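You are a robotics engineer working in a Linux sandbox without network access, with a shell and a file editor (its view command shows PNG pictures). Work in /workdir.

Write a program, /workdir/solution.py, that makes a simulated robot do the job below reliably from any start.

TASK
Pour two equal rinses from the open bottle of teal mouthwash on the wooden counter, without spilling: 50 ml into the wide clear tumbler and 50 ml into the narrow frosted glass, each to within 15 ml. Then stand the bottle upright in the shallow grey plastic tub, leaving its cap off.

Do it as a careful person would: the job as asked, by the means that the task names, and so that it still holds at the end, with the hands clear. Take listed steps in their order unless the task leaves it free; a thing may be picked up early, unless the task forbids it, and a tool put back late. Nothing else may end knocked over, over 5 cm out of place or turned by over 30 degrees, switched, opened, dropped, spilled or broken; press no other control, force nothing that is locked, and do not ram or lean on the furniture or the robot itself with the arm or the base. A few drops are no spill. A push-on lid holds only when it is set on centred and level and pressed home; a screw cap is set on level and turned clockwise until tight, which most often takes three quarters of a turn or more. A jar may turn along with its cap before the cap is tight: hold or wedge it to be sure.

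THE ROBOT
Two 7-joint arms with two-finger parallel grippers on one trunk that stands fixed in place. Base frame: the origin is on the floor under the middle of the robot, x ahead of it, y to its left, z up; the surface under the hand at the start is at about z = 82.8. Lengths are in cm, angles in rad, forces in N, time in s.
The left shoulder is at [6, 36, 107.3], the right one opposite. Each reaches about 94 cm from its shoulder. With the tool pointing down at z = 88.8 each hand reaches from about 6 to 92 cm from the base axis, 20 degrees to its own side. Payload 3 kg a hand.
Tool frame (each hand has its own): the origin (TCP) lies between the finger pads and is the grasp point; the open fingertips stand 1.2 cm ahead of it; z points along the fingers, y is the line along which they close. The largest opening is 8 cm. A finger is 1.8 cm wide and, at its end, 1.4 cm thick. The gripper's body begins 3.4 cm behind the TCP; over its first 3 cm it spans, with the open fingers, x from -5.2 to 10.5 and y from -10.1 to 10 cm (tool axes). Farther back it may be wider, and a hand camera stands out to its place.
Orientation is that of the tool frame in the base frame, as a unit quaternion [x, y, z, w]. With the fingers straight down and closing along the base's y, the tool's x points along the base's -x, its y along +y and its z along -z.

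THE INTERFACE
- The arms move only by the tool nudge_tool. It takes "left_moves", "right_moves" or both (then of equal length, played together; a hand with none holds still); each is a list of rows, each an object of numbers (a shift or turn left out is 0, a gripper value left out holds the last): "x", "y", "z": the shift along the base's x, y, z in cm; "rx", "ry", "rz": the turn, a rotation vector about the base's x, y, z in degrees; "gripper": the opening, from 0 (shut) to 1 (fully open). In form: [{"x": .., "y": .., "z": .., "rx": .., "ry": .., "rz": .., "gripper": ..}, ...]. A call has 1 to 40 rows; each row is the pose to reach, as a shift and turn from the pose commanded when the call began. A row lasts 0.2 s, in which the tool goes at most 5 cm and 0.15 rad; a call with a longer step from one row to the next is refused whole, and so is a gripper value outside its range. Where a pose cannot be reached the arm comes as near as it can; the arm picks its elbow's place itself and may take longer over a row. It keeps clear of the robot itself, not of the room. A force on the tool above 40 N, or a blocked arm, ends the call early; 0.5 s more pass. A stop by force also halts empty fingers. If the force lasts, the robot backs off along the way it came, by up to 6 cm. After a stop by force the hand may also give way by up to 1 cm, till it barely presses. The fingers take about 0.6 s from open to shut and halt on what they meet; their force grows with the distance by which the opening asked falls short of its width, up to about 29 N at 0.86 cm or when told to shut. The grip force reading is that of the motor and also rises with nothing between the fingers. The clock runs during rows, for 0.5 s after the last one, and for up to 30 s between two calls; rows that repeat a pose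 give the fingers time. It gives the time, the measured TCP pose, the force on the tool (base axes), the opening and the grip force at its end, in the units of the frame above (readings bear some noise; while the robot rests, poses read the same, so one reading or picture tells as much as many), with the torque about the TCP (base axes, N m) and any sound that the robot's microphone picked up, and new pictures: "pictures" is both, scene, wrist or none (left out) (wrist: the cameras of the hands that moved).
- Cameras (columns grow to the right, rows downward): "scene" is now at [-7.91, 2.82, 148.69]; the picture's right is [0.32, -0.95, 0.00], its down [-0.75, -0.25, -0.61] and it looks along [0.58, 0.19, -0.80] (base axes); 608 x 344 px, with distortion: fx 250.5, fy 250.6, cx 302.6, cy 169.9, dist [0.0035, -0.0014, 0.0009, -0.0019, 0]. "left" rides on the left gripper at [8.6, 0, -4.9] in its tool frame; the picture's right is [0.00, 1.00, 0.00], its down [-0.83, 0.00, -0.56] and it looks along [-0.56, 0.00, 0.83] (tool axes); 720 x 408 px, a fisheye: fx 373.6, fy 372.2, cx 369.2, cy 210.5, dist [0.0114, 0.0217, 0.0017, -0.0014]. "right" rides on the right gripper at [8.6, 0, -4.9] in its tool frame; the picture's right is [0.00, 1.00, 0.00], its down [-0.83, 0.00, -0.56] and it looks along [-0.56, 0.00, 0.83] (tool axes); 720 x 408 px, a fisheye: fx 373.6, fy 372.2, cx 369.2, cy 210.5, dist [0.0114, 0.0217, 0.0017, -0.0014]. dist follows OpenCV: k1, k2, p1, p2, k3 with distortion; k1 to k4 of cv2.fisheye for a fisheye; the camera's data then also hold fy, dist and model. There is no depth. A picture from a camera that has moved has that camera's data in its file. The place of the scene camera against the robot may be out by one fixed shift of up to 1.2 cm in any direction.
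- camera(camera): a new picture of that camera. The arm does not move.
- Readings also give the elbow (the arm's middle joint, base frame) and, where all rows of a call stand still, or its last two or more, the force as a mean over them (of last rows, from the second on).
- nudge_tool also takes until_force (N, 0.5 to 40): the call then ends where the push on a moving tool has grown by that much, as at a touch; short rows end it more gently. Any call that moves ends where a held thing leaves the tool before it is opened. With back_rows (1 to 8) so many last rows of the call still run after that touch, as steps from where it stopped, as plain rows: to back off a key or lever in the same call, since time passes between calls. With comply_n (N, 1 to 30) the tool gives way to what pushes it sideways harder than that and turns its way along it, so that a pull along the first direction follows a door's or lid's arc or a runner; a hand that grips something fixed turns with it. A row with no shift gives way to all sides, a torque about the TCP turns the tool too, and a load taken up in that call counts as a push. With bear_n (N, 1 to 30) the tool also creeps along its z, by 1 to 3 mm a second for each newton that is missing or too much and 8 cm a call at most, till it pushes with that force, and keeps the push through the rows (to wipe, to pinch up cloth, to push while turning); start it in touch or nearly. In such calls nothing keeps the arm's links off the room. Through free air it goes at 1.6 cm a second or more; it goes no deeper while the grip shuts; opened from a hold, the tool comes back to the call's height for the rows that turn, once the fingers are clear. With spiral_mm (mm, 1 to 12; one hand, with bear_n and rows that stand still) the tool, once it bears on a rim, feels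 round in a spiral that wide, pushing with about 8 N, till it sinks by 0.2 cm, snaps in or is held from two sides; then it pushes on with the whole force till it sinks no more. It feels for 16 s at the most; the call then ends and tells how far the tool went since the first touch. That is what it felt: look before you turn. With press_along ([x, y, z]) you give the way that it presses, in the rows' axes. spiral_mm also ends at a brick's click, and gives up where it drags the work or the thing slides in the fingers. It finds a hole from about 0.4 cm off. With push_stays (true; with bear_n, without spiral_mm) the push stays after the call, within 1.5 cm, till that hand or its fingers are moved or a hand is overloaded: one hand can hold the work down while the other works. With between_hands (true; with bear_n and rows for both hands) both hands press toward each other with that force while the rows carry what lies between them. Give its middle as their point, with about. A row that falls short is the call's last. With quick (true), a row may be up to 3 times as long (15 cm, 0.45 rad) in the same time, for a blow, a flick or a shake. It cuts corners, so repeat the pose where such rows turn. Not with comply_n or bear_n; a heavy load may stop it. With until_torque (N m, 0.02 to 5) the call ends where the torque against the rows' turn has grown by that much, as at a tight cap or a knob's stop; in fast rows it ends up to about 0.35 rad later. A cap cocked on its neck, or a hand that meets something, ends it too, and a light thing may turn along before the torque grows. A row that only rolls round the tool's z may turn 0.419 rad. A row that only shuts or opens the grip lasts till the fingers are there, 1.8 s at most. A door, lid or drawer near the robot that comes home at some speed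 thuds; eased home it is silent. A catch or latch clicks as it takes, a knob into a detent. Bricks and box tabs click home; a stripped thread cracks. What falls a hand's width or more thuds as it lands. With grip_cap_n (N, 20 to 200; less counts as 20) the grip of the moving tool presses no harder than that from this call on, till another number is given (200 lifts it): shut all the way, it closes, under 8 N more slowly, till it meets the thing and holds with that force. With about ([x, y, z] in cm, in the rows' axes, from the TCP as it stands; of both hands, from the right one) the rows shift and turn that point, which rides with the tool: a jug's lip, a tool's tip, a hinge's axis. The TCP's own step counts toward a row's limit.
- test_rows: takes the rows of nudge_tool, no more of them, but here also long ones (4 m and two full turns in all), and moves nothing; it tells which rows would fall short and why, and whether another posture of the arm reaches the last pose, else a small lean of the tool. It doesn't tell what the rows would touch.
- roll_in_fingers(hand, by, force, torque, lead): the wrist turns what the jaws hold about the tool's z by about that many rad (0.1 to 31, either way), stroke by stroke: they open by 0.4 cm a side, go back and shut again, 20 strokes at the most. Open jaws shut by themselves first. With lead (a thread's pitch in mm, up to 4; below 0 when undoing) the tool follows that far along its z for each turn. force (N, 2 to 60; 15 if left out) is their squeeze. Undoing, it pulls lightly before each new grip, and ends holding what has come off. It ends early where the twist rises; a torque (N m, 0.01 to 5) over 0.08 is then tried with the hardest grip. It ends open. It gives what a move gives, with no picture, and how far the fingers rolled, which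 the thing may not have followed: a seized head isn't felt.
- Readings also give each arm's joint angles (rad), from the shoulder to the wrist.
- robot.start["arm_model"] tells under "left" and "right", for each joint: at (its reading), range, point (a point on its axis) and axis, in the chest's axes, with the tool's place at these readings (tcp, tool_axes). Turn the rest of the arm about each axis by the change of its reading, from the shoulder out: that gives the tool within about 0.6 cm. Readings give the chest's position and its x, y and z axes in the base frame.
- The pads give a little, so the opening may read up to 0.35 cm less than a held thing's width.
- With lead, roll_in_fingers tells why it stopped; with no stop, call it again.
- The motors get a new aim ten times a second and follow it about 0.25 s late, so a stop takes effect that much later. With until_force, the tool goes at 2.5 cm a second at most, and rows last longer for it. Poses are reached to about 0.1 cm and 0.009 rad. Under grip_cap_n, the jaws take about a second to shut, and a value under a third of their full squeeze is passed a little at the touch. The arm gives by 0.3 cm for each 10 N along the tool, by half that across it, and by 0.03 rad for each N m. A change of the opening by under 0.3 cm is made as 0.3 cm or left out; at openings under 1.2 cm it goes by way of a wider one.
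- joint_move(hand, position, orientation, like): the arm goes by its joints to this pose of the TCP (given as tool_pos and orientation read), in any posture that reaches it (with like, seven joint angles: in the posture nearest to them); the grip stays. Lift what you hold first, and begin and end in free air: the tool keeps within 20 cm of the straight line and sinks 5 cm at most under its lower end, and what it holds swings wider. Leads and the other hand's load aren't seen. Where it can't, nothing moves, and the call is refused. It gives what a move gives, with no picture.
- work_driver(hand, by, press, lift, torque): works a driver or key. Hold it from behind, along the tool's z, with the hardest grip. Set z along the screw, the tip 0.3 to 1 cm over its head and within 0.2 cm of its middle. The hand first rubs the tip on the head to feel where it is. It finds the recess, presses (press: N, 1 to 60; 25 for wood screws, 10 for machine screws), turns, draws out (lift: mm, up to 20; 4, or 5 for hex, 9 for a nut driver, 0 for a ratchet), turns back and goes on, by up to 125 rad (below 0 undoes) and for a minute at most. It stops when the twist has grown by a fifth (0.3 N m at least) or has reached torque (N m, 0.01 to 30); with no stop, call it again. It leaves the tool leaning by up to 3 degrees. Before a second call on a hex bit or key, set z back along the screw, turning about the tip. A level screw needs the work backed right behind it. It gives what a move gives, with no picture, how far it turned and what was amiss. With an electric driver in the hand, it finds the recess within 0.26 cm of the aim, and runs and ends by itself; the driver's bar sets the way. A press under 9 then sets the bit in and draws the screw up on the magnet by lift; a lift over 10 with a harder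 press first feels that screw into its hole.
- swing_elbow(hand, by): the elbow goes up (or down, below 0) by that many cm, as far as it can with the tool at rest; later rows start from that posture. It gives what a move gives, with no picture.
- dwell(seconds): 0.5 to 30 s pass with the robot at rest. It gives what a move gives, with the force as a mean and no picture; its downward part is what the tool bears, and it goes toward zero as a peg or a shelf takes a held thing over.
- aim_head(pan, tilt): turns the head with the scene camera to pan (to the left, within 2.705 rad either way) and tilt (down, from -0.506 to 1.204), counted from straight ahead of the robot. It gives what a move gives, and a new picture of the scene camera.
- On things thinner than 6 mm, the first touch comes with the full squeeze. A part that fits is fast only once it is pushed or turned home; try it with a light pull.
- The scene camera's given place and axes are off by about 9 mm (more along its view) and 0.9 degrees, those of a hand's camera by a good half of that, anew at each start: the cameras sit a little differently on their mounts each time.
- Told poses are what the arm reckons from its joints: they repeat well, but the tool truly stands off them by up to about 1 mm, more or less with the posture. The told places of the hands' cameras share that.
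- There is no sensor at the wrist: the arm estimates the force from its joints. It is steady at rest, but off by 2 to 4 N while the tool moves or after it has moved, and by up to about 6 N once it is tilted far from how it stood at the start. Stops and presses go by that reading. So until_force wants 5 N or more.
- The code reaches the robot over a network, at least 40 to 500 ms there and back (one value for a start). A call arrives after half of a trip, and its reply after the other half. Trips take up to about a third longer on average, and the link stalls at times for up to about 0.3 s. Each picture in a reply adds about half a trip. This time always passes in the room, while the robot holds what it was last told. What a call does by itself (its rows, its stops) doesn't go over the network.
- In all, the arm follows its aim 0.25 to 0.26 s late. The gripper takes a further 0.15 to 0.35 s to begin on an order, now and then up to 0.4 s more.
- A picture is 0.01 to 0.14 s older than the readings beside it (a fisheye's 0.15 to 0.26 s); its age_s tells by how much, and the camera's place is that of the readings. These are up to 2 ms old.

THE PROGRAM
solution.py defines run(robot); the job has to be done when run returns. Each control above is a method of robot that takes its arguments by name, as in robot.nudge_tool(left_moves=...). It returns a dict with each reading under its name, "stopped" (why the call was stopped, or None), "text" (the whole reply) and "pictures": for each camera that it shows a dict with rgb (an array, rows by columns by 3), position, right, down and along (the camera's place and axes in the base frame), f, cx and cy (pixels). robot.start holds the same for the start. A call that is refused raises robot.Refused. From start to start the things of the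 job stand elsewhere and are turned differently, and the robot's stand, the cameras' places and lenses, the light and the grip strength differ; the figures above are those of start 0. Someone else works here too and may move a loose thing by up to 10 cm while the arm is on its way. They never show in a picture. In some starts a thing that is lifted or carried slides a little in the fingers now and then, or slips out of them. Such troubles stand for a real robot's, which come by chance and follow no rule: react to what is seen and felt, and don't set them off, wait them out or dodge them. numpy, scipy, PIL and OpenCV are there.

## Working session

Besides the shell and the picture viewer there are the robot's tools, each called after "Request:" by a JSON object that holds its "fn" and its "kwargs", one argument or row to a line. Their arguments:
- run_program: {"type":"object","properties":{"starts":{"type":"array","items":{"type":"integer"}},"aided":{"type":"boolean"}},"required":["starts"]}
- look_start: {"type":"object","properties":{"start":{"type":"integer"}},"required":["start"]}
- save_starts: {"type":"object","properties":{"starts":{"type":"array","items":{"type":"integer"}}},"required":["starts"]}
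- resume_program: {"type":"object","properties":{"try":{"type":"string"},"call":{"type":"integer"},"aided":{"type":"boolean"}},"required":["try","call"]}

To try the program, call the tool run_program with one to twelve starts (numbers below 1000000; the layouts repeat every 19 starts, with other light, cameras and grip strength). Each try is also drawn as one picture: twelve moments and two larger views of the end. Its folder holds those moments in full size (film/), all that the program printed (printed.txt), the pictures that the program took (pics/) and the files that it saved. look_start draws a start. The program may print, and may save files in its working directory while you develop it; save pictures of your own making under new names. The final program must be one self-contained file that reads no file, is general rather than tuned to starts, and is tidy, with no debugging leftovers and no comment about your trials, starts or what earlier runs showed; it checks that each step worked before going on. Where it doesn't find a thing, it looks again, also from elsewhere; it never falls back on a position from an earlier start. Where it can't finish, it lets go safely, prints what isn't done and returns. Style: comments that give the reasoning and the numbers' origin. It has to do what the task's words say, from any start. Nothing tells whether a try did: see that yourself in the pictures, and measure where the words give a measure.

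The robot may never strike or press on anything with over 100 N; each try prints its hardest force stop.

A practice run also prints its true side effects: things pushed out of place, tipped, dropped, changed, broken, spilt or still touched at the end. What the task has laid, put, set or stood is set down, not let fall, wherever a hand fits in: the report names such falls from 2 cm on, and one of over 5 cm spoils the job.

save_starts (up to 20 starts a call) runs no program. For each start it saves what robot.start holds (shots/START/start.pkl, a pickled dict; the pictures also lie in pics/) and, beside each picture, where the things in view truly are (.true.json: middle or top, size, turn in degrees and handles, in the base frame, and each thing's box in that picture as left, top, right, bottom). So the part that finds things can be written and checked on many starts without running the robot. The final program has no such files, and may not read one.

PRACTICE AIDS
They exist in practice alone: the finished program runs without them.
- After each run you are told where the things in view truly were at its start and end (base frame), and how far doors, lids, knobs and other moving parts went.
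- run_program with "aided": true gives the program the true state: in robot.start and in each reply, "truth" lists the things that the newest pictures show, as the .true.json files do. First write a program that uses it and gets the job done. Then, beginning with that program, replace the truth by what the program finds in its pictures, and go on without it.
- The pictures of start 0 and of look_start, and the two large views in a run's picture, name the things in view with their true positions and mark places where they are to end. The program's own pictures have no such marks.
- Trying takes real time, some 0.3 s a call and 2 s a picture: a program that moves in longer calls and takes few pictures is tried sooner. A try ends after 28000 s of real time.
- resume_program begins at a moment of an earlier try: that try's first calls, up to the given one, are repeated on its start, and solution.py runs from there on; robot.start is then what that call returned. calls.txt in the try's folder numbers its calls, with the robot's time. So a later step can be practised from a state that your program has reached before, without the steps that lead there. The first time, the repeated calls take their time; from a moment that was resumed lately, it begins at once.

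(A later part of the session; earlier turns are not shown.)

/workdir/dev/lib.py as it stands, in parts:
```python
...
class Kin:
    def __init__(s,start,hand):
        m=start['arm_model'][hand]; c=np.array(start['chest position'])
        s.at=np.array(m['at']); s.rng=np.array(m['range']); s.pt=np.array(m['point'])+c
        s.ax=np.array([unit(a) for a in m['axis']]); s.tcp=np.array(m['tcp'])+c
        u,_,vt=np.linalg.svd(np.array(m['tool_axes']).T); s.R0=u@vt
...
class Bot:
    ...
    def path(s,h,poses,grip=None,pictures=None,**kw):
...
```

```bash
cd /workdir
mkdir -p dev/parts && cat > dev/parts/10_head.py <<'EOF'
"""Pour 50 ml of mouthwash into each of two glasses, then stand the bottle in the tub.

Both hand cameras first survey the counter; the rims that they see also correct the
cameras' mounts.  One hand then takes the flask by its flat faces and tips it forward in
small steps while the other hand's camera reads the level in the glass.  Where one grip or
one arm cannot do the next step, the bottle is stood on free wood and taken anew.

Lengths are in cm, volumes in ml, angles in degrees unless a name or comment says rad.
"""
import itertools

import cv2
import numpy as np
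from scipy import ndimage, optimize
from scipy.spatial.transform import Rotation

TOP = 82.8                      # height of the counter, from the robot's description
UP = np.array([0.0, 0.0, 1.0])
SIDE = {'left': 1, 'right': -1}
OTHER = {'left': 'right', 'right': 'left'}

# Sizes of the things, measured in rectified close-ups.  Heights count from the counter.
# The flask's section is a superellipse of power 4; the rows are (height, half width), and
# its half thickness is FLASK_FLAT times its half width.  A round white collar rings the neck.
FLASK = np.array([(0.0, 3.6), (0.3, 3.8), (9.6, 3.8), (10.4, 3.55), (12.4, 1.4), (14.6, 1.4)])
FLASK_FLAT = 4.2 / 7.6
COLLAR_HEIGHT, COLLAR_RADII = 12.8, (1.34, 1.66)
TUB_HALF = np.array([8.0, 4.0])
TUB_FLOOR = 0.3
# What is looked for in pictures: the height of each thing's rim and the radii of its edges.
RIMS = {'bottle': (COLLAR_HEIGHT, COLLAR_RADII), 'tumbler': (9.15, (3.7, 3.95)),
        'glass': (10.45, (2.3, 2.5)), 'tub': (2.8, None)}


class Unfinished(Exception):
    """The job cannot go on; the text says why."""


# ---------------------------------------------------------------------------- geometry

def unit(v):
    return v / (np.linalg.norm(v, axis=-1, keepdims=True) + 1e-12)


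def dot(a, b):
    return (a * b).sum(-1)


def heading(azimuth):
    a = np.radians(azimuth)
    return np.stack([np.cos(a), np.sin(a), 0 * a], -1)


def azimuth_of(v):
    return np.degrees(np.arctan2(v[..., 1], v[..., 0]))


def wrap(angle, period=360.0):
    return (angle + period / 2) % period - period / 2


def turn(vector):
    """Rotation matrices of rotation vectors."""
    v = np.asarray(vector, float)
    return Rotation.from_rotvec(v.reshape(-1, 3), degrees=True).as_matrix().reshape(v.shape + (3,))


def turn_of(matrix):
    return Rotation.from_matrix(matrix).as_rotvec(degrees=True)


def about(axis, angle):
    """Rotation matrices about the y (1) or z (2) axis."""
    return turn(np.multiply.outer(angle, np.eye(3)[axis]))


def apply(matrix, points):
    """Turn the points (k, 3) by each of the matrices (..., 3, 3)."""
    return points @ np.swapaxes(matrix, -1, -2)


def superellipse(half_x, half_y, power, count):
    """Points on such an outline in the plane z = 0, about evenly spaced, and their normals."""
    d = heading(np.arange(count) * 360.0 / count) * [half_x, half_y, 0]
    points = d / ((np.abs(d[:, :2] / [half_x, half_y]) ** power).sum(1) ** (1 / power))[:, None]
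    normals = np.sign(points) * np.abs(points) ** (power - 1) / np.array([half_x, half_y, 1]) ** power
    return points, unit(normals)


def flask_ring(height, count=24):
    half = np.interp(height, *FLASK.T)
    return superellipse(half, half * FLASK_FLAT, 4, count)[0] + height * UP


def rim_outline(name, yaw=0.0):
    """Points on the edges of a thing's rim, about its middle, and their normals."""
    if name == 'tub':
        # A rounded rectangle, with a wall of 0.3 cm; the long side lies along yaw.
        edges = [superellipse(*(TUB_HALF - wall), 9, 200) for wall in (0.05, 0.35)]
    else:
        edges = [superellipse(r, r, 2, 96) for r in RIMS[name][1]]
    return tuple(apply(about(2, yaw), np.vstack(part)) for part in zip(*edges))

EOF
cat > dev/parts/20_see.py <<'EOF'

# ---------------------------------------------------------------------------- pictures

class View:
    """A hand camera's picture.  mount, shared by all views of that camera, corrects its told
    pose by a shift (cm) and a turn (degrees) in the camera's own axes."""

    def __init__(self, picture, mount):
        self.rgb = picture['rgb']
        self.mount = mount
        self.told_place = np.array(picture['position'], float)
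        self.told_axes = np.column_stack([picture['right'], picture['down'], picture['along']])
        self.focal = np.array([picture['f'], picture['fy']])
        self.middle = np.array([picture['cx'], picture['cy']])
        self.series = np.r_[np.array(picture['dist'])[::-1], 1.0]

    def pose(self):
        return self.told_place + self.told_axes @ self.mount[:3], self.told_axes @ turn(self.mount[3:])

    def project(self, points):
        place, axes = self.pose()
        p = (points - place) @ axes
        radius = np.hypot(p[..., 0], p[..., 1]) + 1e-9
        angle = np.arctan2(radius, p[..., 2])
        stretch = angle * np.polyval(self.series, np.minimum(angle, 1.5) ** 2) / radius
        return p[..., :2] * stretch[..., None] * self.focal + self.middle

    def shows(self, pixels, border=2):
        size = np.array(self.rgb.shape[1::-1])
        return ((pixels > border) & (pixels < size - 1 - border)).all(-1)

    def sample(self, image, pixels):
        """The image at these pixels (rows, columns, 2)."""
        p = pixels.astype(np.float32)
        return cv2.remap(image, p[..., 0], p[..., 1], cv2.INTER_LINEAR, borderMode=cv2.BORDER_REPLICATE)

    def tones(self):
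        """Colours on a scale on which a change by the same share counts the same, light or dark."""
        return np.log(self.rgb.astype(np.float32) + 20)

    def wood(self):
        """Where the picture shows the counter: orange in light and in shade.  Its green is under
        0.8 of its red and its blue under 0.68; tiles, soap and sponge lie above one of these."""
        r, g, b = np.moveaxis(cv2.GaussianBlur(self.rgb.astype(np.float32), (0, 0), 1.0), -1, 0)
        return (r > 25) & (g < 0.8 * r) & (g > 0.35 * r) & (b < 0.68 * r)


class Sheet:
    """A level grid of points with the given spacing: rows run along x, columns along y."""

    def __init__(self, low, high, step):
        self.low, self.step = np.array(low[:2], float), step
        x, y = (np.arange(a, b + step / 2, step) for a, b in zip(low[:2], high[:2]))
        self.xy = np.stack(np.meshgrid(x, y, indexing='ij'), -1)

    def at(self, height):
        return np.dstack([self.xy, np.full(self.xy.shape[:2], TOP + height)])

    def peak(self, score):
        """The place and value of the highest score, refined by a parabola."""
        i = np.array(np.unravel_index(np.argmax(score), score.shape))
        value, offset = score[tuple(i)], np.zeros(2)
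        for axis, d in enumerate(np.eye(2, dtype=int)):
            if 0 < i[axis] < score.shape[axis] - 1:
                before, after = score[tuple(i - d)], score[tuple(i + d)]
                offset[axis] = (before - after) / (2 * (before - 2 * value + after) - 1e-9)
        return self.low + (i + offset) * self.step, float(value)


def edge_field(image, blur, faint):
    """For each pixel, (cos, sin) of twice the edge's direction: of length 1 at an edge much
    steeper than faint, of length 0 where there is none.  Doubling the angle makes light and
    dark rims, lines and steps all count alike, as glass shows them on changing backgrounds."""
    image = cv2.GaussianBlur(image, (0, 0), blur)
    a, b = (cv2.Sobel(image, cv2.CV_32F, dx, 1 - dx, scale=1 / 8) for dx in (0, 1))
    aa, bb, ab = dot(a, a), dot(b, b), dot(a, b)
    return np.dstack([aa - bb, 2 * ab]) / (aa + bb + faint ** 2)[..., None]


def rim_field(view, sheet, name):
    """The edge field of the picture laid onto the plane of this thing's rim."""
    pixels = view.project(sheet.at(RIMS[name][0]))
    field = edge_field(view.sample(view.tones(), pixels), 0.09 / sheet.step, 0.12 * sheet.step)
    return field * view.shows(pixels)[..., None].astype(np.float32)


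def rim_score(field, sheet, name, yaw=0.0):
    """For each place, how well the edges follow the thing's rim standing there: up to 1."""
    points, normals = rim_outline(name, yaw)
    reach = int(np.abs(points).max() / sheet.step) + 2
    cells = points[:, :2] / sheet.step + reach
    doubled = heading(2 * azimuth_of(normals))[:, :2] / len(points)
    kernel = np.zeros((2 * reach + 1, 2 * reach + 1, 2), np.float32)
    for corner in itertools.product((0, 1), repeat=2):
        cell = np.floor(cells).astype(int) + corner
        np.add.at(kernel, tuple(cell.T), doubled * np.prod(1 - np.abs(cells - cell), 1)[:, None])
    return sum(cv2.filter2D(field[..., k], -1, kernel[..., k], borderType=cv2.BORDER_CONSTANT) for k in (0, 1))


def sight(views, name, near, within, yaws=(0.0,)):
    """The best match for a thing's rim within that distance of near: (place, yaw, score)."""
    room = within + np.abs(rim_outline(name)[0]).max() + 1.5
    sheet = Sheet(near[:2] - room, near[:2] + room, 0.1 if within < 5 else 0.15)
    field = np.mean([rim_field(view, sheet, name) for view in views], 0)
    inside = np.linalg.norm(sheet.xy - near[:2], axis=-1) <= within
    found = [sheet.peak(np.where(inside, rim_score(field, sheet, name, yaw), 0)) for yaw in yaws]
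    best = int(np.argmax([score for _, score in found]))
    return np.r_[found[best][0], TOP], yaws[best], found[best][1]

EOF
cat > dev/data.py <<'EOF'
import pickle,glob,numpy as np,sys
sys.path.insert(0,'/workdir/dev')
KEY={'bottle':'mouthwash bottle','tumbler':'rinsing cup','glass':'toothbrush glass','tub':'drip tub'}
def parts(*names):
    g={}
    for f in sorted(glob.glob('/workdir/dev/parts/*.py')):
        if not names or any(n in f for n in names): exec(compile(open(f).read(),f,'exec'),g)
    return g
def sets(pat='007_*'):
    for d in sorted(glob.glob('/workdir/runs/'+pat)):
        log=pickle.load(open(d+'/log.pkl','rb')); T=log[7][4]
        yield d.split('_')[-1],log,{k:(np.array(T[v]['centre'][:2]+[82.8]),T[v]['yaw']+(90 if k=='tub' else 0)) for k,v in KEY.items()}
EOF
cd dev && cat > t1.py <<'EOF'
from data import *
globals().update(parts())
import time
for s,log,T in sets():
    m={h:np.zeros(6) for h in SIDE}; V=[View(l[2],m[l[1]]) for l in log[:8]]
    line=s
    for n in RIMS:
        r=[sight([v],n,T[n][0],2.5,(T[n][1],)) for v in V]
        line+=f' {n} '+' '.join(f'{x[2]*100:2.0f}' for x in r)+f' e{max(np.linalg.norm(x[0]-T[n][0]) for x in r if x[2]>0.2):.1f}'
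    print(line)
EOF
time python3 t1.py
```

```text
start19 bottle 96 93 94 80 62 28 86 94 e1.4 tumbler 34 79 89  0 68 77 88 83 e1.3 glass  5 43 77 64 84 83 77 29 e2.3 tub 90 94 93 93 88 90 92 93 e0.6
start20 bottle 98 84 33 25  0  0 29 89 e2.5 tumbler 76 44 87 89 88 88 83 83 e1.3 glass 66 80 75 69 51 61 75 81 e1.0 tub 93 92 89 87 81 48 88 95 e1.5
start21 bottle 93 78 76 74 71  0 83 87 e1.7 tumbler 18 72 89  0 35 90 88 38 e1.1 glass  0  0 33 66 74 66 55 17 e2.4 tub 88 66 92 95 92 87 84 85 e1.5
start22 bottle 96 93 91 88 80 79 94 90 e0.7 tumbler 84 83 90 92 81 81 85 80 e0.6 glass 65 76 79 62 66 70 76 79 e1.2 tub 92 84 83 66 70 43 72 74 e1.0
start23 bottle 81 79 90 96 75 94 94 91 e0.9 tumbler 73 74 74 77 86 77 78 80 e1.5 glass 33 51 76 69 64 65 75 60 e1.1 tub 89 86 86 85 84 52 80 86 e1.3
start24 bottle 55 94 68 26  0 15 67 64 e1.7 tumbler 85 82 85 90 85 82 82 87 e1.0 glass 60 70 70 51 32 41 73 78 e1.7 tub 91 92 94 88 84 71 90 91 e1.2
start25 bottle 96 95 89 44 67 41 88 93 e1.3 tumbler 80 65 83 89 84 88 82 85 e1.0 glass 74 71 67 69 65 65 64 66 e1.0 tub 93 94 84 89 83 74 78 87 e1.1
start26 bottle 43 87 94 97 92 93 89 75 e1.7 tumbler 34 74 89  1 76 73 88 74 e1.3 glass 60 28 66 74 77 80 75 74 e2.4 tub 91 87 88 83 78 62 84 86 e1.5
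start27 bottle 97 96 64  0  0  0 34 92 e0.9 tumbler 86 89 89 84 82 85 90 89 e0.5 glass 46 53 68 21 66 81 72 38 e0.9 tub 95 94 93 91 83 45 91 61 e0.9
start28 bottle 97 53 28 37  2  0 83 94 e1.4 tumbler 82 68 84 85 84 84 79 82 e1.0 glass  0  6 36 68 72 63 33 38 e1.2 tub 94 90 92 92 83 81 87 88 e1.3
real	0m3.543s
user	0m3.158s
sys	0m0.426s
```

```bash
cd /workdir && ls . dev dev/parts runs | head -120 && cat dev/parts/10_head.py dev/parts/20_see.py
```

```text
.:
dev
pics
runs
shots
solution.py
start0

dev:
__pycache__
data.py
lib.py
mont.py
parts
study.py
t1.py

dev/parts:
10_head.py
20_see.py

runs:
002_start0
003_start5
004_start5
005_start2
006_start14
006_start3
007_start19
007_start20
007_start21
007_start22
007_start23
007_start24
007_start25
007_start26
007_start27
007_start28
008_start21
008_start23
"""Pour 50 ml of mouthwash into each of two glasses, then stand the bottle in the tub.

Both hand cameras first survey the counter; the rims that they see also correct the
cameras' mounts.  One hand then takes the flask by its flat faces and tips it forward in
small steps while the other hand's camera reads the level in the glass.  Where one grip or
one arm cannot do the next step, the bottle is stood on free wood and taken anew.

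Lengths are in cm, volumes in ml, angles in degrees unless a name or comment says rad.
"""
import itertools

import cv2
import numpy as np
from scipy import ndimage, optimize
from scipy.spatial.transform import Rotation

TOP = 82.8                      # height of the counter, from the robot's description
UP = np.array([0.0, 0.0, 1.0])
SIDE = {'left': 1, 'right': -1}
OTHER = {'left': 'right', 'right': 'left'}

# Sizes of the things, measured in rectified close-ups.  Heights count from the counter.
# The flask's section is a superellipse of power 4; the rows are (height, half width), and
# its half thickness is FLASK_FLAT times its half width.  A round white collar rings the neck.
FLASK = np.array([(0.0, 3.6), (0.3, 3.8), (9.6, 3.8), (10.4, 3.55), (12.4, 1.4), (14.6, 1.4)])
FLASK_FLAT = 4.2 / 7.6
COLLAR_HEIGHT, COLLAR_RADII = 12.8, (1.34, 1.66)
TUB_HALF = np.array([8.0, 4.0])
TUB_FLOOR = 0.3
# What is looked for in pictures: the height of each thing's rim and the radii of its edges.
RIMS = {'bottle': (COLLAR_HEIGHT, COLLAR_RADII), 'tumbler': (9.15, (3.7, 3.95)),
        'glass': (10.45, (2.3, 2.5)), 'tub': (2.8, None)}


class Unfinished(Exception):
    """The job cannot go on; the text says why."""


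# ---------------------------------------------------------------------------- geometry

def unit(v):
    return v / (np.linalg.norm(v, axis=-1, keepdims=True) + 1e-12)


def dot(a, b):
    return (a * b).sum(-1)


def heading(azimuth):
    a = np.radians(azimuth)
    return np.stack([np.cos(a), np.sin(a), 0 * a], -1)


def azimuth_of(v):
    return np.degrees(np.arctan2(v[..., 1], v[..., 0]))


def wrap(angle, period=360.0):
    return (angle + period / 2) % period - period / 2


def turn(vector):
    """Rotation matrices of rotation vectors."""
    v = np.asarray(vector, float)
    return Rotation.from_rotvec(v.reshape(-1, 3), degrees=True).as_matrix().reshape(v.shape + (3,))


def turn_of(matrix):
    return Rotation.from_matrix(matrix).as_rotvec(degrees=True)


def about(axis, angle):
    """Rotation matrices about the y (1) or z (2) axis."""
    return turn(np.multiply.outer(angle, np.eye(3)[axis]))


def apply(matrix, points):
    """Turn the points (k, 3) by each of the matrices (..., 3, 3)."""
    return points @ np.swapaxes(matrix, -1, -2)


def superellipse(half_x, half_y, power, count):
    """Points on such an outline in the plane z = 0, about evenly spaced, and their normals."""
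    d = heading(np.arange(count) * 360.0 / count) * [half_x, half_y, 0]
    points = d / ((np.abs(d[:, :2] / [half_x, half_y]) ** power).sum(1) ** (1 / power))[:, None]
    normals = np.sign(points) * np.abs(points) ** (power - 1) / np.array([half_x, half_y, 1]) ** power
    return points, unit(normals)


def flask_ring(height, count=24):
    half = np.interp(height, *FLASK.T)
    return superellipse(half, half * FLASK_FLAT, 4, count)[0] + height * UP


def rim_outline(name, yaw=0.0):
    """Points on the edges of a thing's rim, about its middle, and their normals."""
    if name == 'tub':
        # A rounded rectangle, with a wall of 0.3 cm; the long side lies along yaw.
        edges = [superellipse(*(TUB_HALF - wall), 9, 200) for wall in (0.05, 0.35)]
    else:
        edges = [superellipse(r, r, 2, 96) for r in RIMS[name][1]]
    return tuple(apply(about(2, yaw), np.vstack(part)) for part in zip(*edges))


# ---------------------------------------------------------------------------- pictures

class View:
    """A hand camera's picture.  mount, shared by all views of that camera, corrects its told
    pose by a shift (cm) and a turn (degrees) in the camera's own axes."""

    def __init__(self, picture, mount):
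        self.rgb = picture['rgb']
        self.mount = mount
        self.told_place = np.array(picture['position'], float)
        self.told_axes = np.column_stack([picture['right'], picture['down'], picture['along']])
        self.focal = np.array([picture['f'], picture['fy']])
        self.middle = np.array([picture['cx'], picture['cy']])
        self.series = np.r_[np.array(picture['dist'])[::-1], 1.0]

    def pose(self):
        return self.told_place + self.told_axes @ self.mount[:3], self.told_axes @ turn(self.mount[3:])

    def project(self, points):
        place, axes = self.pose()
        p = (points - place) @ axes
        radius = np.hypot(p[..., 0], p[..., 1]) + 1e-9
        angle = np.arctan2(radius, p[..., 2])
        stretch = angle * np.polyval(self.series, np.minimum(angle, 1.5) ** 2) / radius
        return p[..., :2] * stretch[..., None] * self.focal + self.middle

    def shows(self, pixels, border=2):
        size = np.array(self.rgb.shape[1::-1])
        return ((pixels > border) & (pixels < size - 1 - border)).all(-1)

    def sample(self, image, pixels):
        """The image at these pixels (rows, columns, 2)."""
        p = pixels.astype(np.float32)
        return cv2.remap(image, p[..., 0], p[..., 1], cv2.INTER_LINEAR, borderMode=cv2.BORDER_REPLICATE)

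    def tones(self):
        """Colours on a scale on which a change by the same share counts the same, light or dark."""
        return np.log(self.rgb.astype(np.float32) + 20)

    def wood(self):
        """Where the picture shows the counter: orange in light and in shade.  Its green is under
        0.8 of its red and its blue under 0.68; tiles, soap and sponge lie above one of these."""
        r, g, b = np.moveaxis(cv2.GaussianBlur(self.rgb.astype(np.float32), (0, 0), 1.0), -1, 0)
        return (r > 25) & (g < 0.8 * r) & (g > 0.35 * r) & (b < 0.68 * r)


class Sheet:
    """A level grid of points with the given spacing: rows run along x, columns along y."""

    def __init__(self, low, high, step):
        self.low, self.step = np.array(low[:2], float), step
        x, y = (np.arange(a, b + step / 2, step) for a, b in zip(low[:2], high[:2]))
        self.xy = np.stack(np.meshgrid(x, y, indexing='ij'), -1)

    def at(self, height):
        return np.dstack([self.xy, np.full(self.xy.shape[:2], TOP + height)])

    def peak(self, score):
        """The place and value of the highest score, refined by a parabola."""
        i = np.array(np.unravel_index(np.argmax(score), score.shape))
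        value, offset = score[tuple(i)], np.zeros(2)
        for axis, d in enumerate(np.eye(2, dtype=int)):
            if 0 < i[axis] < score.shape[axis] - 1:
                before, after = score[tuple(i - d)], score[tuple(i + d)]
                offset[axis] = (before - after) / (2 * (before - 2 * value + after) - 1e-9)
        return self.low + (i + offset) * self.step, float(value)


def edge_field(image, blur, faint):
    """For each pixel, (cos, sin) of twice the edge's direction: of length 1 at an edge much
    steeper than faint, of length 0 where there is none.  Doubling the angle makes light and
    dark rims, lines and steps all count alike, as glass shows them on changing backgrounds."""
    image = cv2.GaussianBlur(image, (0, 0), blur)
    a, b = (cv2.Sobel(image, cv2.CV_32F, dx, 1 - dx, scale=1 / 8) for dx in (0, 1))
    aa, bb, ab = dot(a, a), dot(b, b), dot(a, b)
    return np.dstack([aa - bb, 2 * ab]) / (aa + bb + faint ** 2)[..., None]


def rim_field(view, sheet, name):
    """The edge field of the picture laid onto the plane of this thing's rim."""
    pixels = view.project(sheet.at(RIMS[name][0]))
    field = edge_field(view.sample(view.tones(), pixels), 0.09 / sheet.step, 0.12 * sheet.step)
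    return field * view.shows(pixels)[..., None].astype(np.float32)


def rim_score(field, sheet, name, yaw=0.0):
    """For each place, how well the edges follow the thing's rim standing there: up to 1."""
    points, normals = rim_outline(name, yaw)
    reach = int(np.abs(points).max() / sheet.step) + 2
    cells = points[:, :2] / sheet.step + reach
    doubled = heading(2 * azimuth_of(normals))[:, :2] / len(points)
    kernel = np.zeros((2 * reach + 1, 2 * reach + 1, 2), np.float32)
    for corner in itertools.product((0, 1), repeat=2):
        cell = np.floor(cells).astype(int) + corner
        np.add.at(kernel, tuple(cell.T), doubled * np.prod(1 - np.abs(cells - cell), 1)[:, None])
    return sum(cv2.filter2D(field[..., k], -1, kernel[..., k], borderType=cv2.BORDER_CONSTANT) for k in (0, 1))


def sight(views, name, near, within, yaws=(0.0,)):
    """The best match for a thing's rim within that distance of near: (place, yaw, score)."""
    room = within + np.abs(rim_outline(name)[0]).max() + 1.5
    sheet = Sheet(near[:2] - room, near[:2] + room, 0.1 if within < 5 else 0.15)
    field = np.mean([rim_field(view, sheet, name) for view in views], 0)
    inside = np.linalg.norm(sheet.xy - near[:2], axis=-1) <= within
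    found = [sheet.peak(np.where(inside, rim_score(field, sheet, name, yaw), 0)) for yaw in yaws]
    best = int(np.argmax([score for _, score in found]))
    return np.r_[found[best][0], TOP], yaws[best], found[best][1]
```

```bash
cd /workdir && cat dev/lib.py && cat dev/data.py
```

```text
import numpy as np, cv2, pickle, json, glob
from scipy.spatial.transform import Rotation as Rot
def unit(v): v=np.asarray(v,float); return v/np.linalg.norm(v)
def rotm(v): return Rot.from_rotvec(np.asarray(v,float)).as_matrix()
def rotv(R): return Rot.from_matrix(R).as_rotvec()
def tool_R(az,pitch,cam_up=True):
    """tool z at azimuth az, pitch below the horizontal (deg); cam_up: tool x is the upper side"""
    a,p=np.radians([az,pitch])
    z=np.array([np.cos(a)*np.cos(p),np.sin(a)*np.cos(p),-np.sin(p)])
    x=np.array([np.cos(a)*np.sin(p),np.sin(a)*np.sin(p),np.cos(p)])
    if not cam_up: x=-x
    return np.c_[x,np.cross(z,x),z]
class Kin:
    def __init__(s,start,hand):
        m=start['arm_model'][hand]; c=np.array(start['chest position'])
        s.at=np.array(m['at']); s.rng=np.array(m['range']); s.pt=np.array(m['point'])+c
        s.ax=np.array([unit(a) for a in m['axis']]); s.tcp=np.array(m['tcp'])+c
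        u,_,vt=np.linalg.svd(np.array(m['tool_axes']).T); s.R0=u@vt
    def fk(s,q):
        R=np.eye(3); t=np.zeros(3); P=[];A=[]
        for i in range(7):
            P.append(R@s.pt[i]+t); A.append(R@s.ax[i])
            Ri=cv2.Rodrigues(s.ax[i]*(q[i]-s.at[i]))[0]
            t=t+R@(s.pt[i]-Ri@s.pt[i]); R=R@Ri
        return R@s.tcp+t,R@s.R0,np.array(P),np.array(A)
    def ik(s,p,R,q0,n=60,margin=0.05):
        q=np.array(q0,float)
        for _ in range(n):
            t,Rt,P,A=s.fk(q)
            e=np.r_[(p-t)/30,cv2.Rodrigues(R@Rt.T)[0].ravel()]
            if np.linalg.norm(e)<1e-3: return q,True
            J=np.r_[np.cross(A,t-P).T/30,A.T]
            dq=J.T@np.linalg.solve(J@J.T+0.003*np.eye(6),e)
            dq*=min(1,0.4/np.abs(dq).max())
            q=np.clip(q+dq,s.rng[:,0]+margin,s.rng[:,1]-margin)
        return q,False
class Cam:
    def __init__(s,d,rgb=None):
        s.d=d; s.rgb=d.get('rgb') if rgb is None else rgb
        s.p=np.array(d['position'],float); s.R=np.c_[d['right'],d['down'],d['along']]
        s.f=np.array([d['f'],d['fy']]); s.c=np.array([d['cx'],d['cy']]); s.k=np.array(d['dist'],float); s.fish=d['model']=='fisheye'
    def proj(s,P):
        P=np.asarray(P,float); X=(P-s.p)@s.R
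        if s.fish:
            r=np.hypot(X[...,0],X[...,1])+1e-9; th=np.arctan2(r,X[...,2]); t2=th*th
            d=th*(1+t2*(s.k[0]+t2*(s.k[1]+t2*(s.k[2]+t2*s.k[3]))))
            return X[...,:2]*(d/r)[...,None]*s.f+s.c
        x=X[...,0]/X[...,2];y=X[...,1]/X[...,2];r2=x*x+y*y;k=s.k
        g=1+r2*(k[0]+r2*(k[1]+r2*k[4]))
        return np.stack([x*g+2*k[2]*x*y+k[3]*(r2+2*x*x),y*g+k[2]*(r2+2*y*y)+2*k[3]*x*y],-1)*s.f+s.c
    def ray(s,uv):
        m=(np.asarray(uv,float)-s.c)/s.f
        if s.fish:
            d=np.hypot(m[...,0],m[...,1])+1e-9; th=d.copy()
            for _ in range(8):
                t2=th*th; th=d/(1+t2*(s.k[0]+t2*(s.k[1]+t2*(s.k[2]+t2*s.k[3]))))
            v=np.concatenate([m*(np.sin(th)/d)[...,None],np.cos(th)[...,None]],-1)
        else:
            v=np.concatenate([m,np.ones(m.shape[:-1]+(1,))],-1); v/=np.linalg.norm(v,axis=-1,keepdims=True)
        return v@s.R.T
    def at_z(s,uv,z):
        r=s.ray(uv); return s.p+r*((z-s.p[2])/r[...,2])[...,None]
def load_cam(png):
    d=json.load(open(png[:-4]+'.json')); return Cam(d,cv2.imread(png)[...,::-1].copy())
def truth(s):
    th={}
    for f in glob.glob(f'/workdir/shots/{s}/pics/*.true.json'):
        for t in json.load(open(f))['things']: th[t['name']]=t
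    return th
def start(s): return pickle.load(open(f'/workdir/shots/{s}/start.pkl','rb'))
class Bot:
    def __init__(s,robot):
        s.r=robot; s.last=robot.start; s.cmd={}
        for h in('left','right'): s.sync(h)
    def meas(s,h): return np.array(s.last[h+'_tool_pos']),Rot.from_quat(s.last[h+'_orientation']).as_matrix()
    def q(s,h): return np.array(s.last[h+'_joint angles'])
    def sync(s,h): s.cmd[h]=s.meas(h)
    def path(s,h,poses,grip=None,pictures=None,**kw):
        for i in range(0,len(poses),40):
            p0,R0=s.cmd[h]; rows=[]
            for p,R in poses[i:i+40]:
                row=dict(zip(('x','y','z','rx','ry','rz'),map(float,np.r_[p-p0,np.degrees(rotv(R@R0.T))])))
                if grip is not None: row['gripper']=grip
                rows.append(row)
            k=dict(kw)
            if pictures and i+40>=len(poses): k['pictures']=pictures
            s.last=s.r.nudge_tool(**{h+'_moves':rows},**k)
            s.cmd[h]=poses[i:i+40][-1]
            if s.last['stopped']:
                print('STOPPED',s.last['stopped']); s.sync(h); break
        p,R=s.meas(h); e=np.linalg.norm(p-s.cmd[h][0]); a=np.linalg.norm(rotv(R@s.cmd[h][1].T))
        if e>0.5 or a>0.03: print('short',e,a,s.q(h))
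        return s.last
    def go(s,h,p=None,R=None,step=3,turn=0.12,hold=0,**kw):
        p0,R0=s.cmd[h]; p=p0 if p is None else np.array(p,float); R=R0 if R is None else R
        v=rotv(R@R0.T); n=int(max(1,np.ceil(max(np.linalg.norm(p-p0)/step,np.linalg.norm(v)/turn))))
        return s.path(h,[(p0+(p-p0)*t,rotm(v*t)@R0) for t in np.arange(1,n+1)/n]+[(p,R)]*hold,**kw)
    def pic(s,c):
        s.shot=s.r.camera(camera=c); return Cam(s.shot['pictures'][c])
def ortho(cam,o,u,v,ur,vr,ppc=40,grid=True):
    """picture of the plane through o spanned by u (right) and v (up)"""
    U,V=np.meshgrid(np.arange(ur[0],ur[1],1/ppc),np.arange(vr[1],vr[0],-1/ppc))
    uv=cam.proj(np.asarray(o)+U[...,None]*np.asarray(u,float)+V[...,None]*np.asarray(v,float)).astype(np.float32)
    im=cv2.remap(cam.rgb,uv[...,0],uv[...,1],cv2.INTER_CUBIC)
    if grid:
        for a in range(int(np.ceil(ur[0])),int(ur[1])+1):
            for b in range(int(np.ceil(vr[0])),int(vr[1])+1):
                cv2.circle(im,(int((a-ur[0])*ppc),int((vr[1]-b)*ppc)),1,(255,0,0) if a and b%5 else (0,255,0),-1)
            cv2.putText(im,str(a),(int((a-ur[0])*ppc),12),0,0.35,(255,255,0))
        for b in range(int(np.ceil(vr[0])),int(vr[1])+1): cv2.putText(im,str(b),(0,int((vr[1]-b)*ppc)),0,0.35,(255,255,0))
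    return im
def save(f,im): cv2.imwrite(f,np.ascontiguousarray(im[...,::-1]))
def look_R(cam_pos,target):
    """tool pose (camera under the hand) that puts the hand camera at cam_pos, aimed at target"""
    d=np.asarray(target,float)-cam_pos; az=np.degrees(np.arctan2(d[1],d[0])); el=np.degrees(np.arctan2(-d[2],np.hypot(d[0],d[1])))
    R=tool_R(az,el+34,False); return np.asarray(cam_pos)-R@[8.6,0,-4.9],R
def turn_path(p0,az0,pi0,p1,az1,pi1,up=True,step=3,turn=6.):
    n=int(max(1,np.ceil(max(np.linalg.norm(np.subtract(p1,p0))/step,np.hypot(az1-az0,pi1-pi0)/turn))))
    return [(np.array(p0)+np.subtract(p1,p0)*t,tool_R(az0+(az1-az0)*t,pi0+(pi1-pi0)*t,up)) for t in np.arange(1,n+1)/n]
import pickle,glob,numpy as np,sys
sys.path.insert(0,'/workdir/dev')
KEY={'bottle':'mouthwash bottle','tumbler':'rinsing cup','glass':'toothbrush glass','tub':'drip tub'}
def parts(*names):
    g={}
    for f in sorted(glob.glob('/workdir/dev/parts/*.py')):
        if not names or any(n in f for n in names): exec(compile(open(f).read(),f,'exec'),g)
    return g
def sets(pat='007_*'):
    for d in sorted(glob.glob('/workdir/runs/'+pat)):
        log=pickle.load(open(d+'/log.pkl','rb')); T=log[7][4]
        yield d.split('_')[-1],log,{k:(np.array(T[v]['centre'][:2]+[82.8]),T[v]['yaw']+(90 if k=='tub' else 0)) for k,v in KEY.items()}
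```

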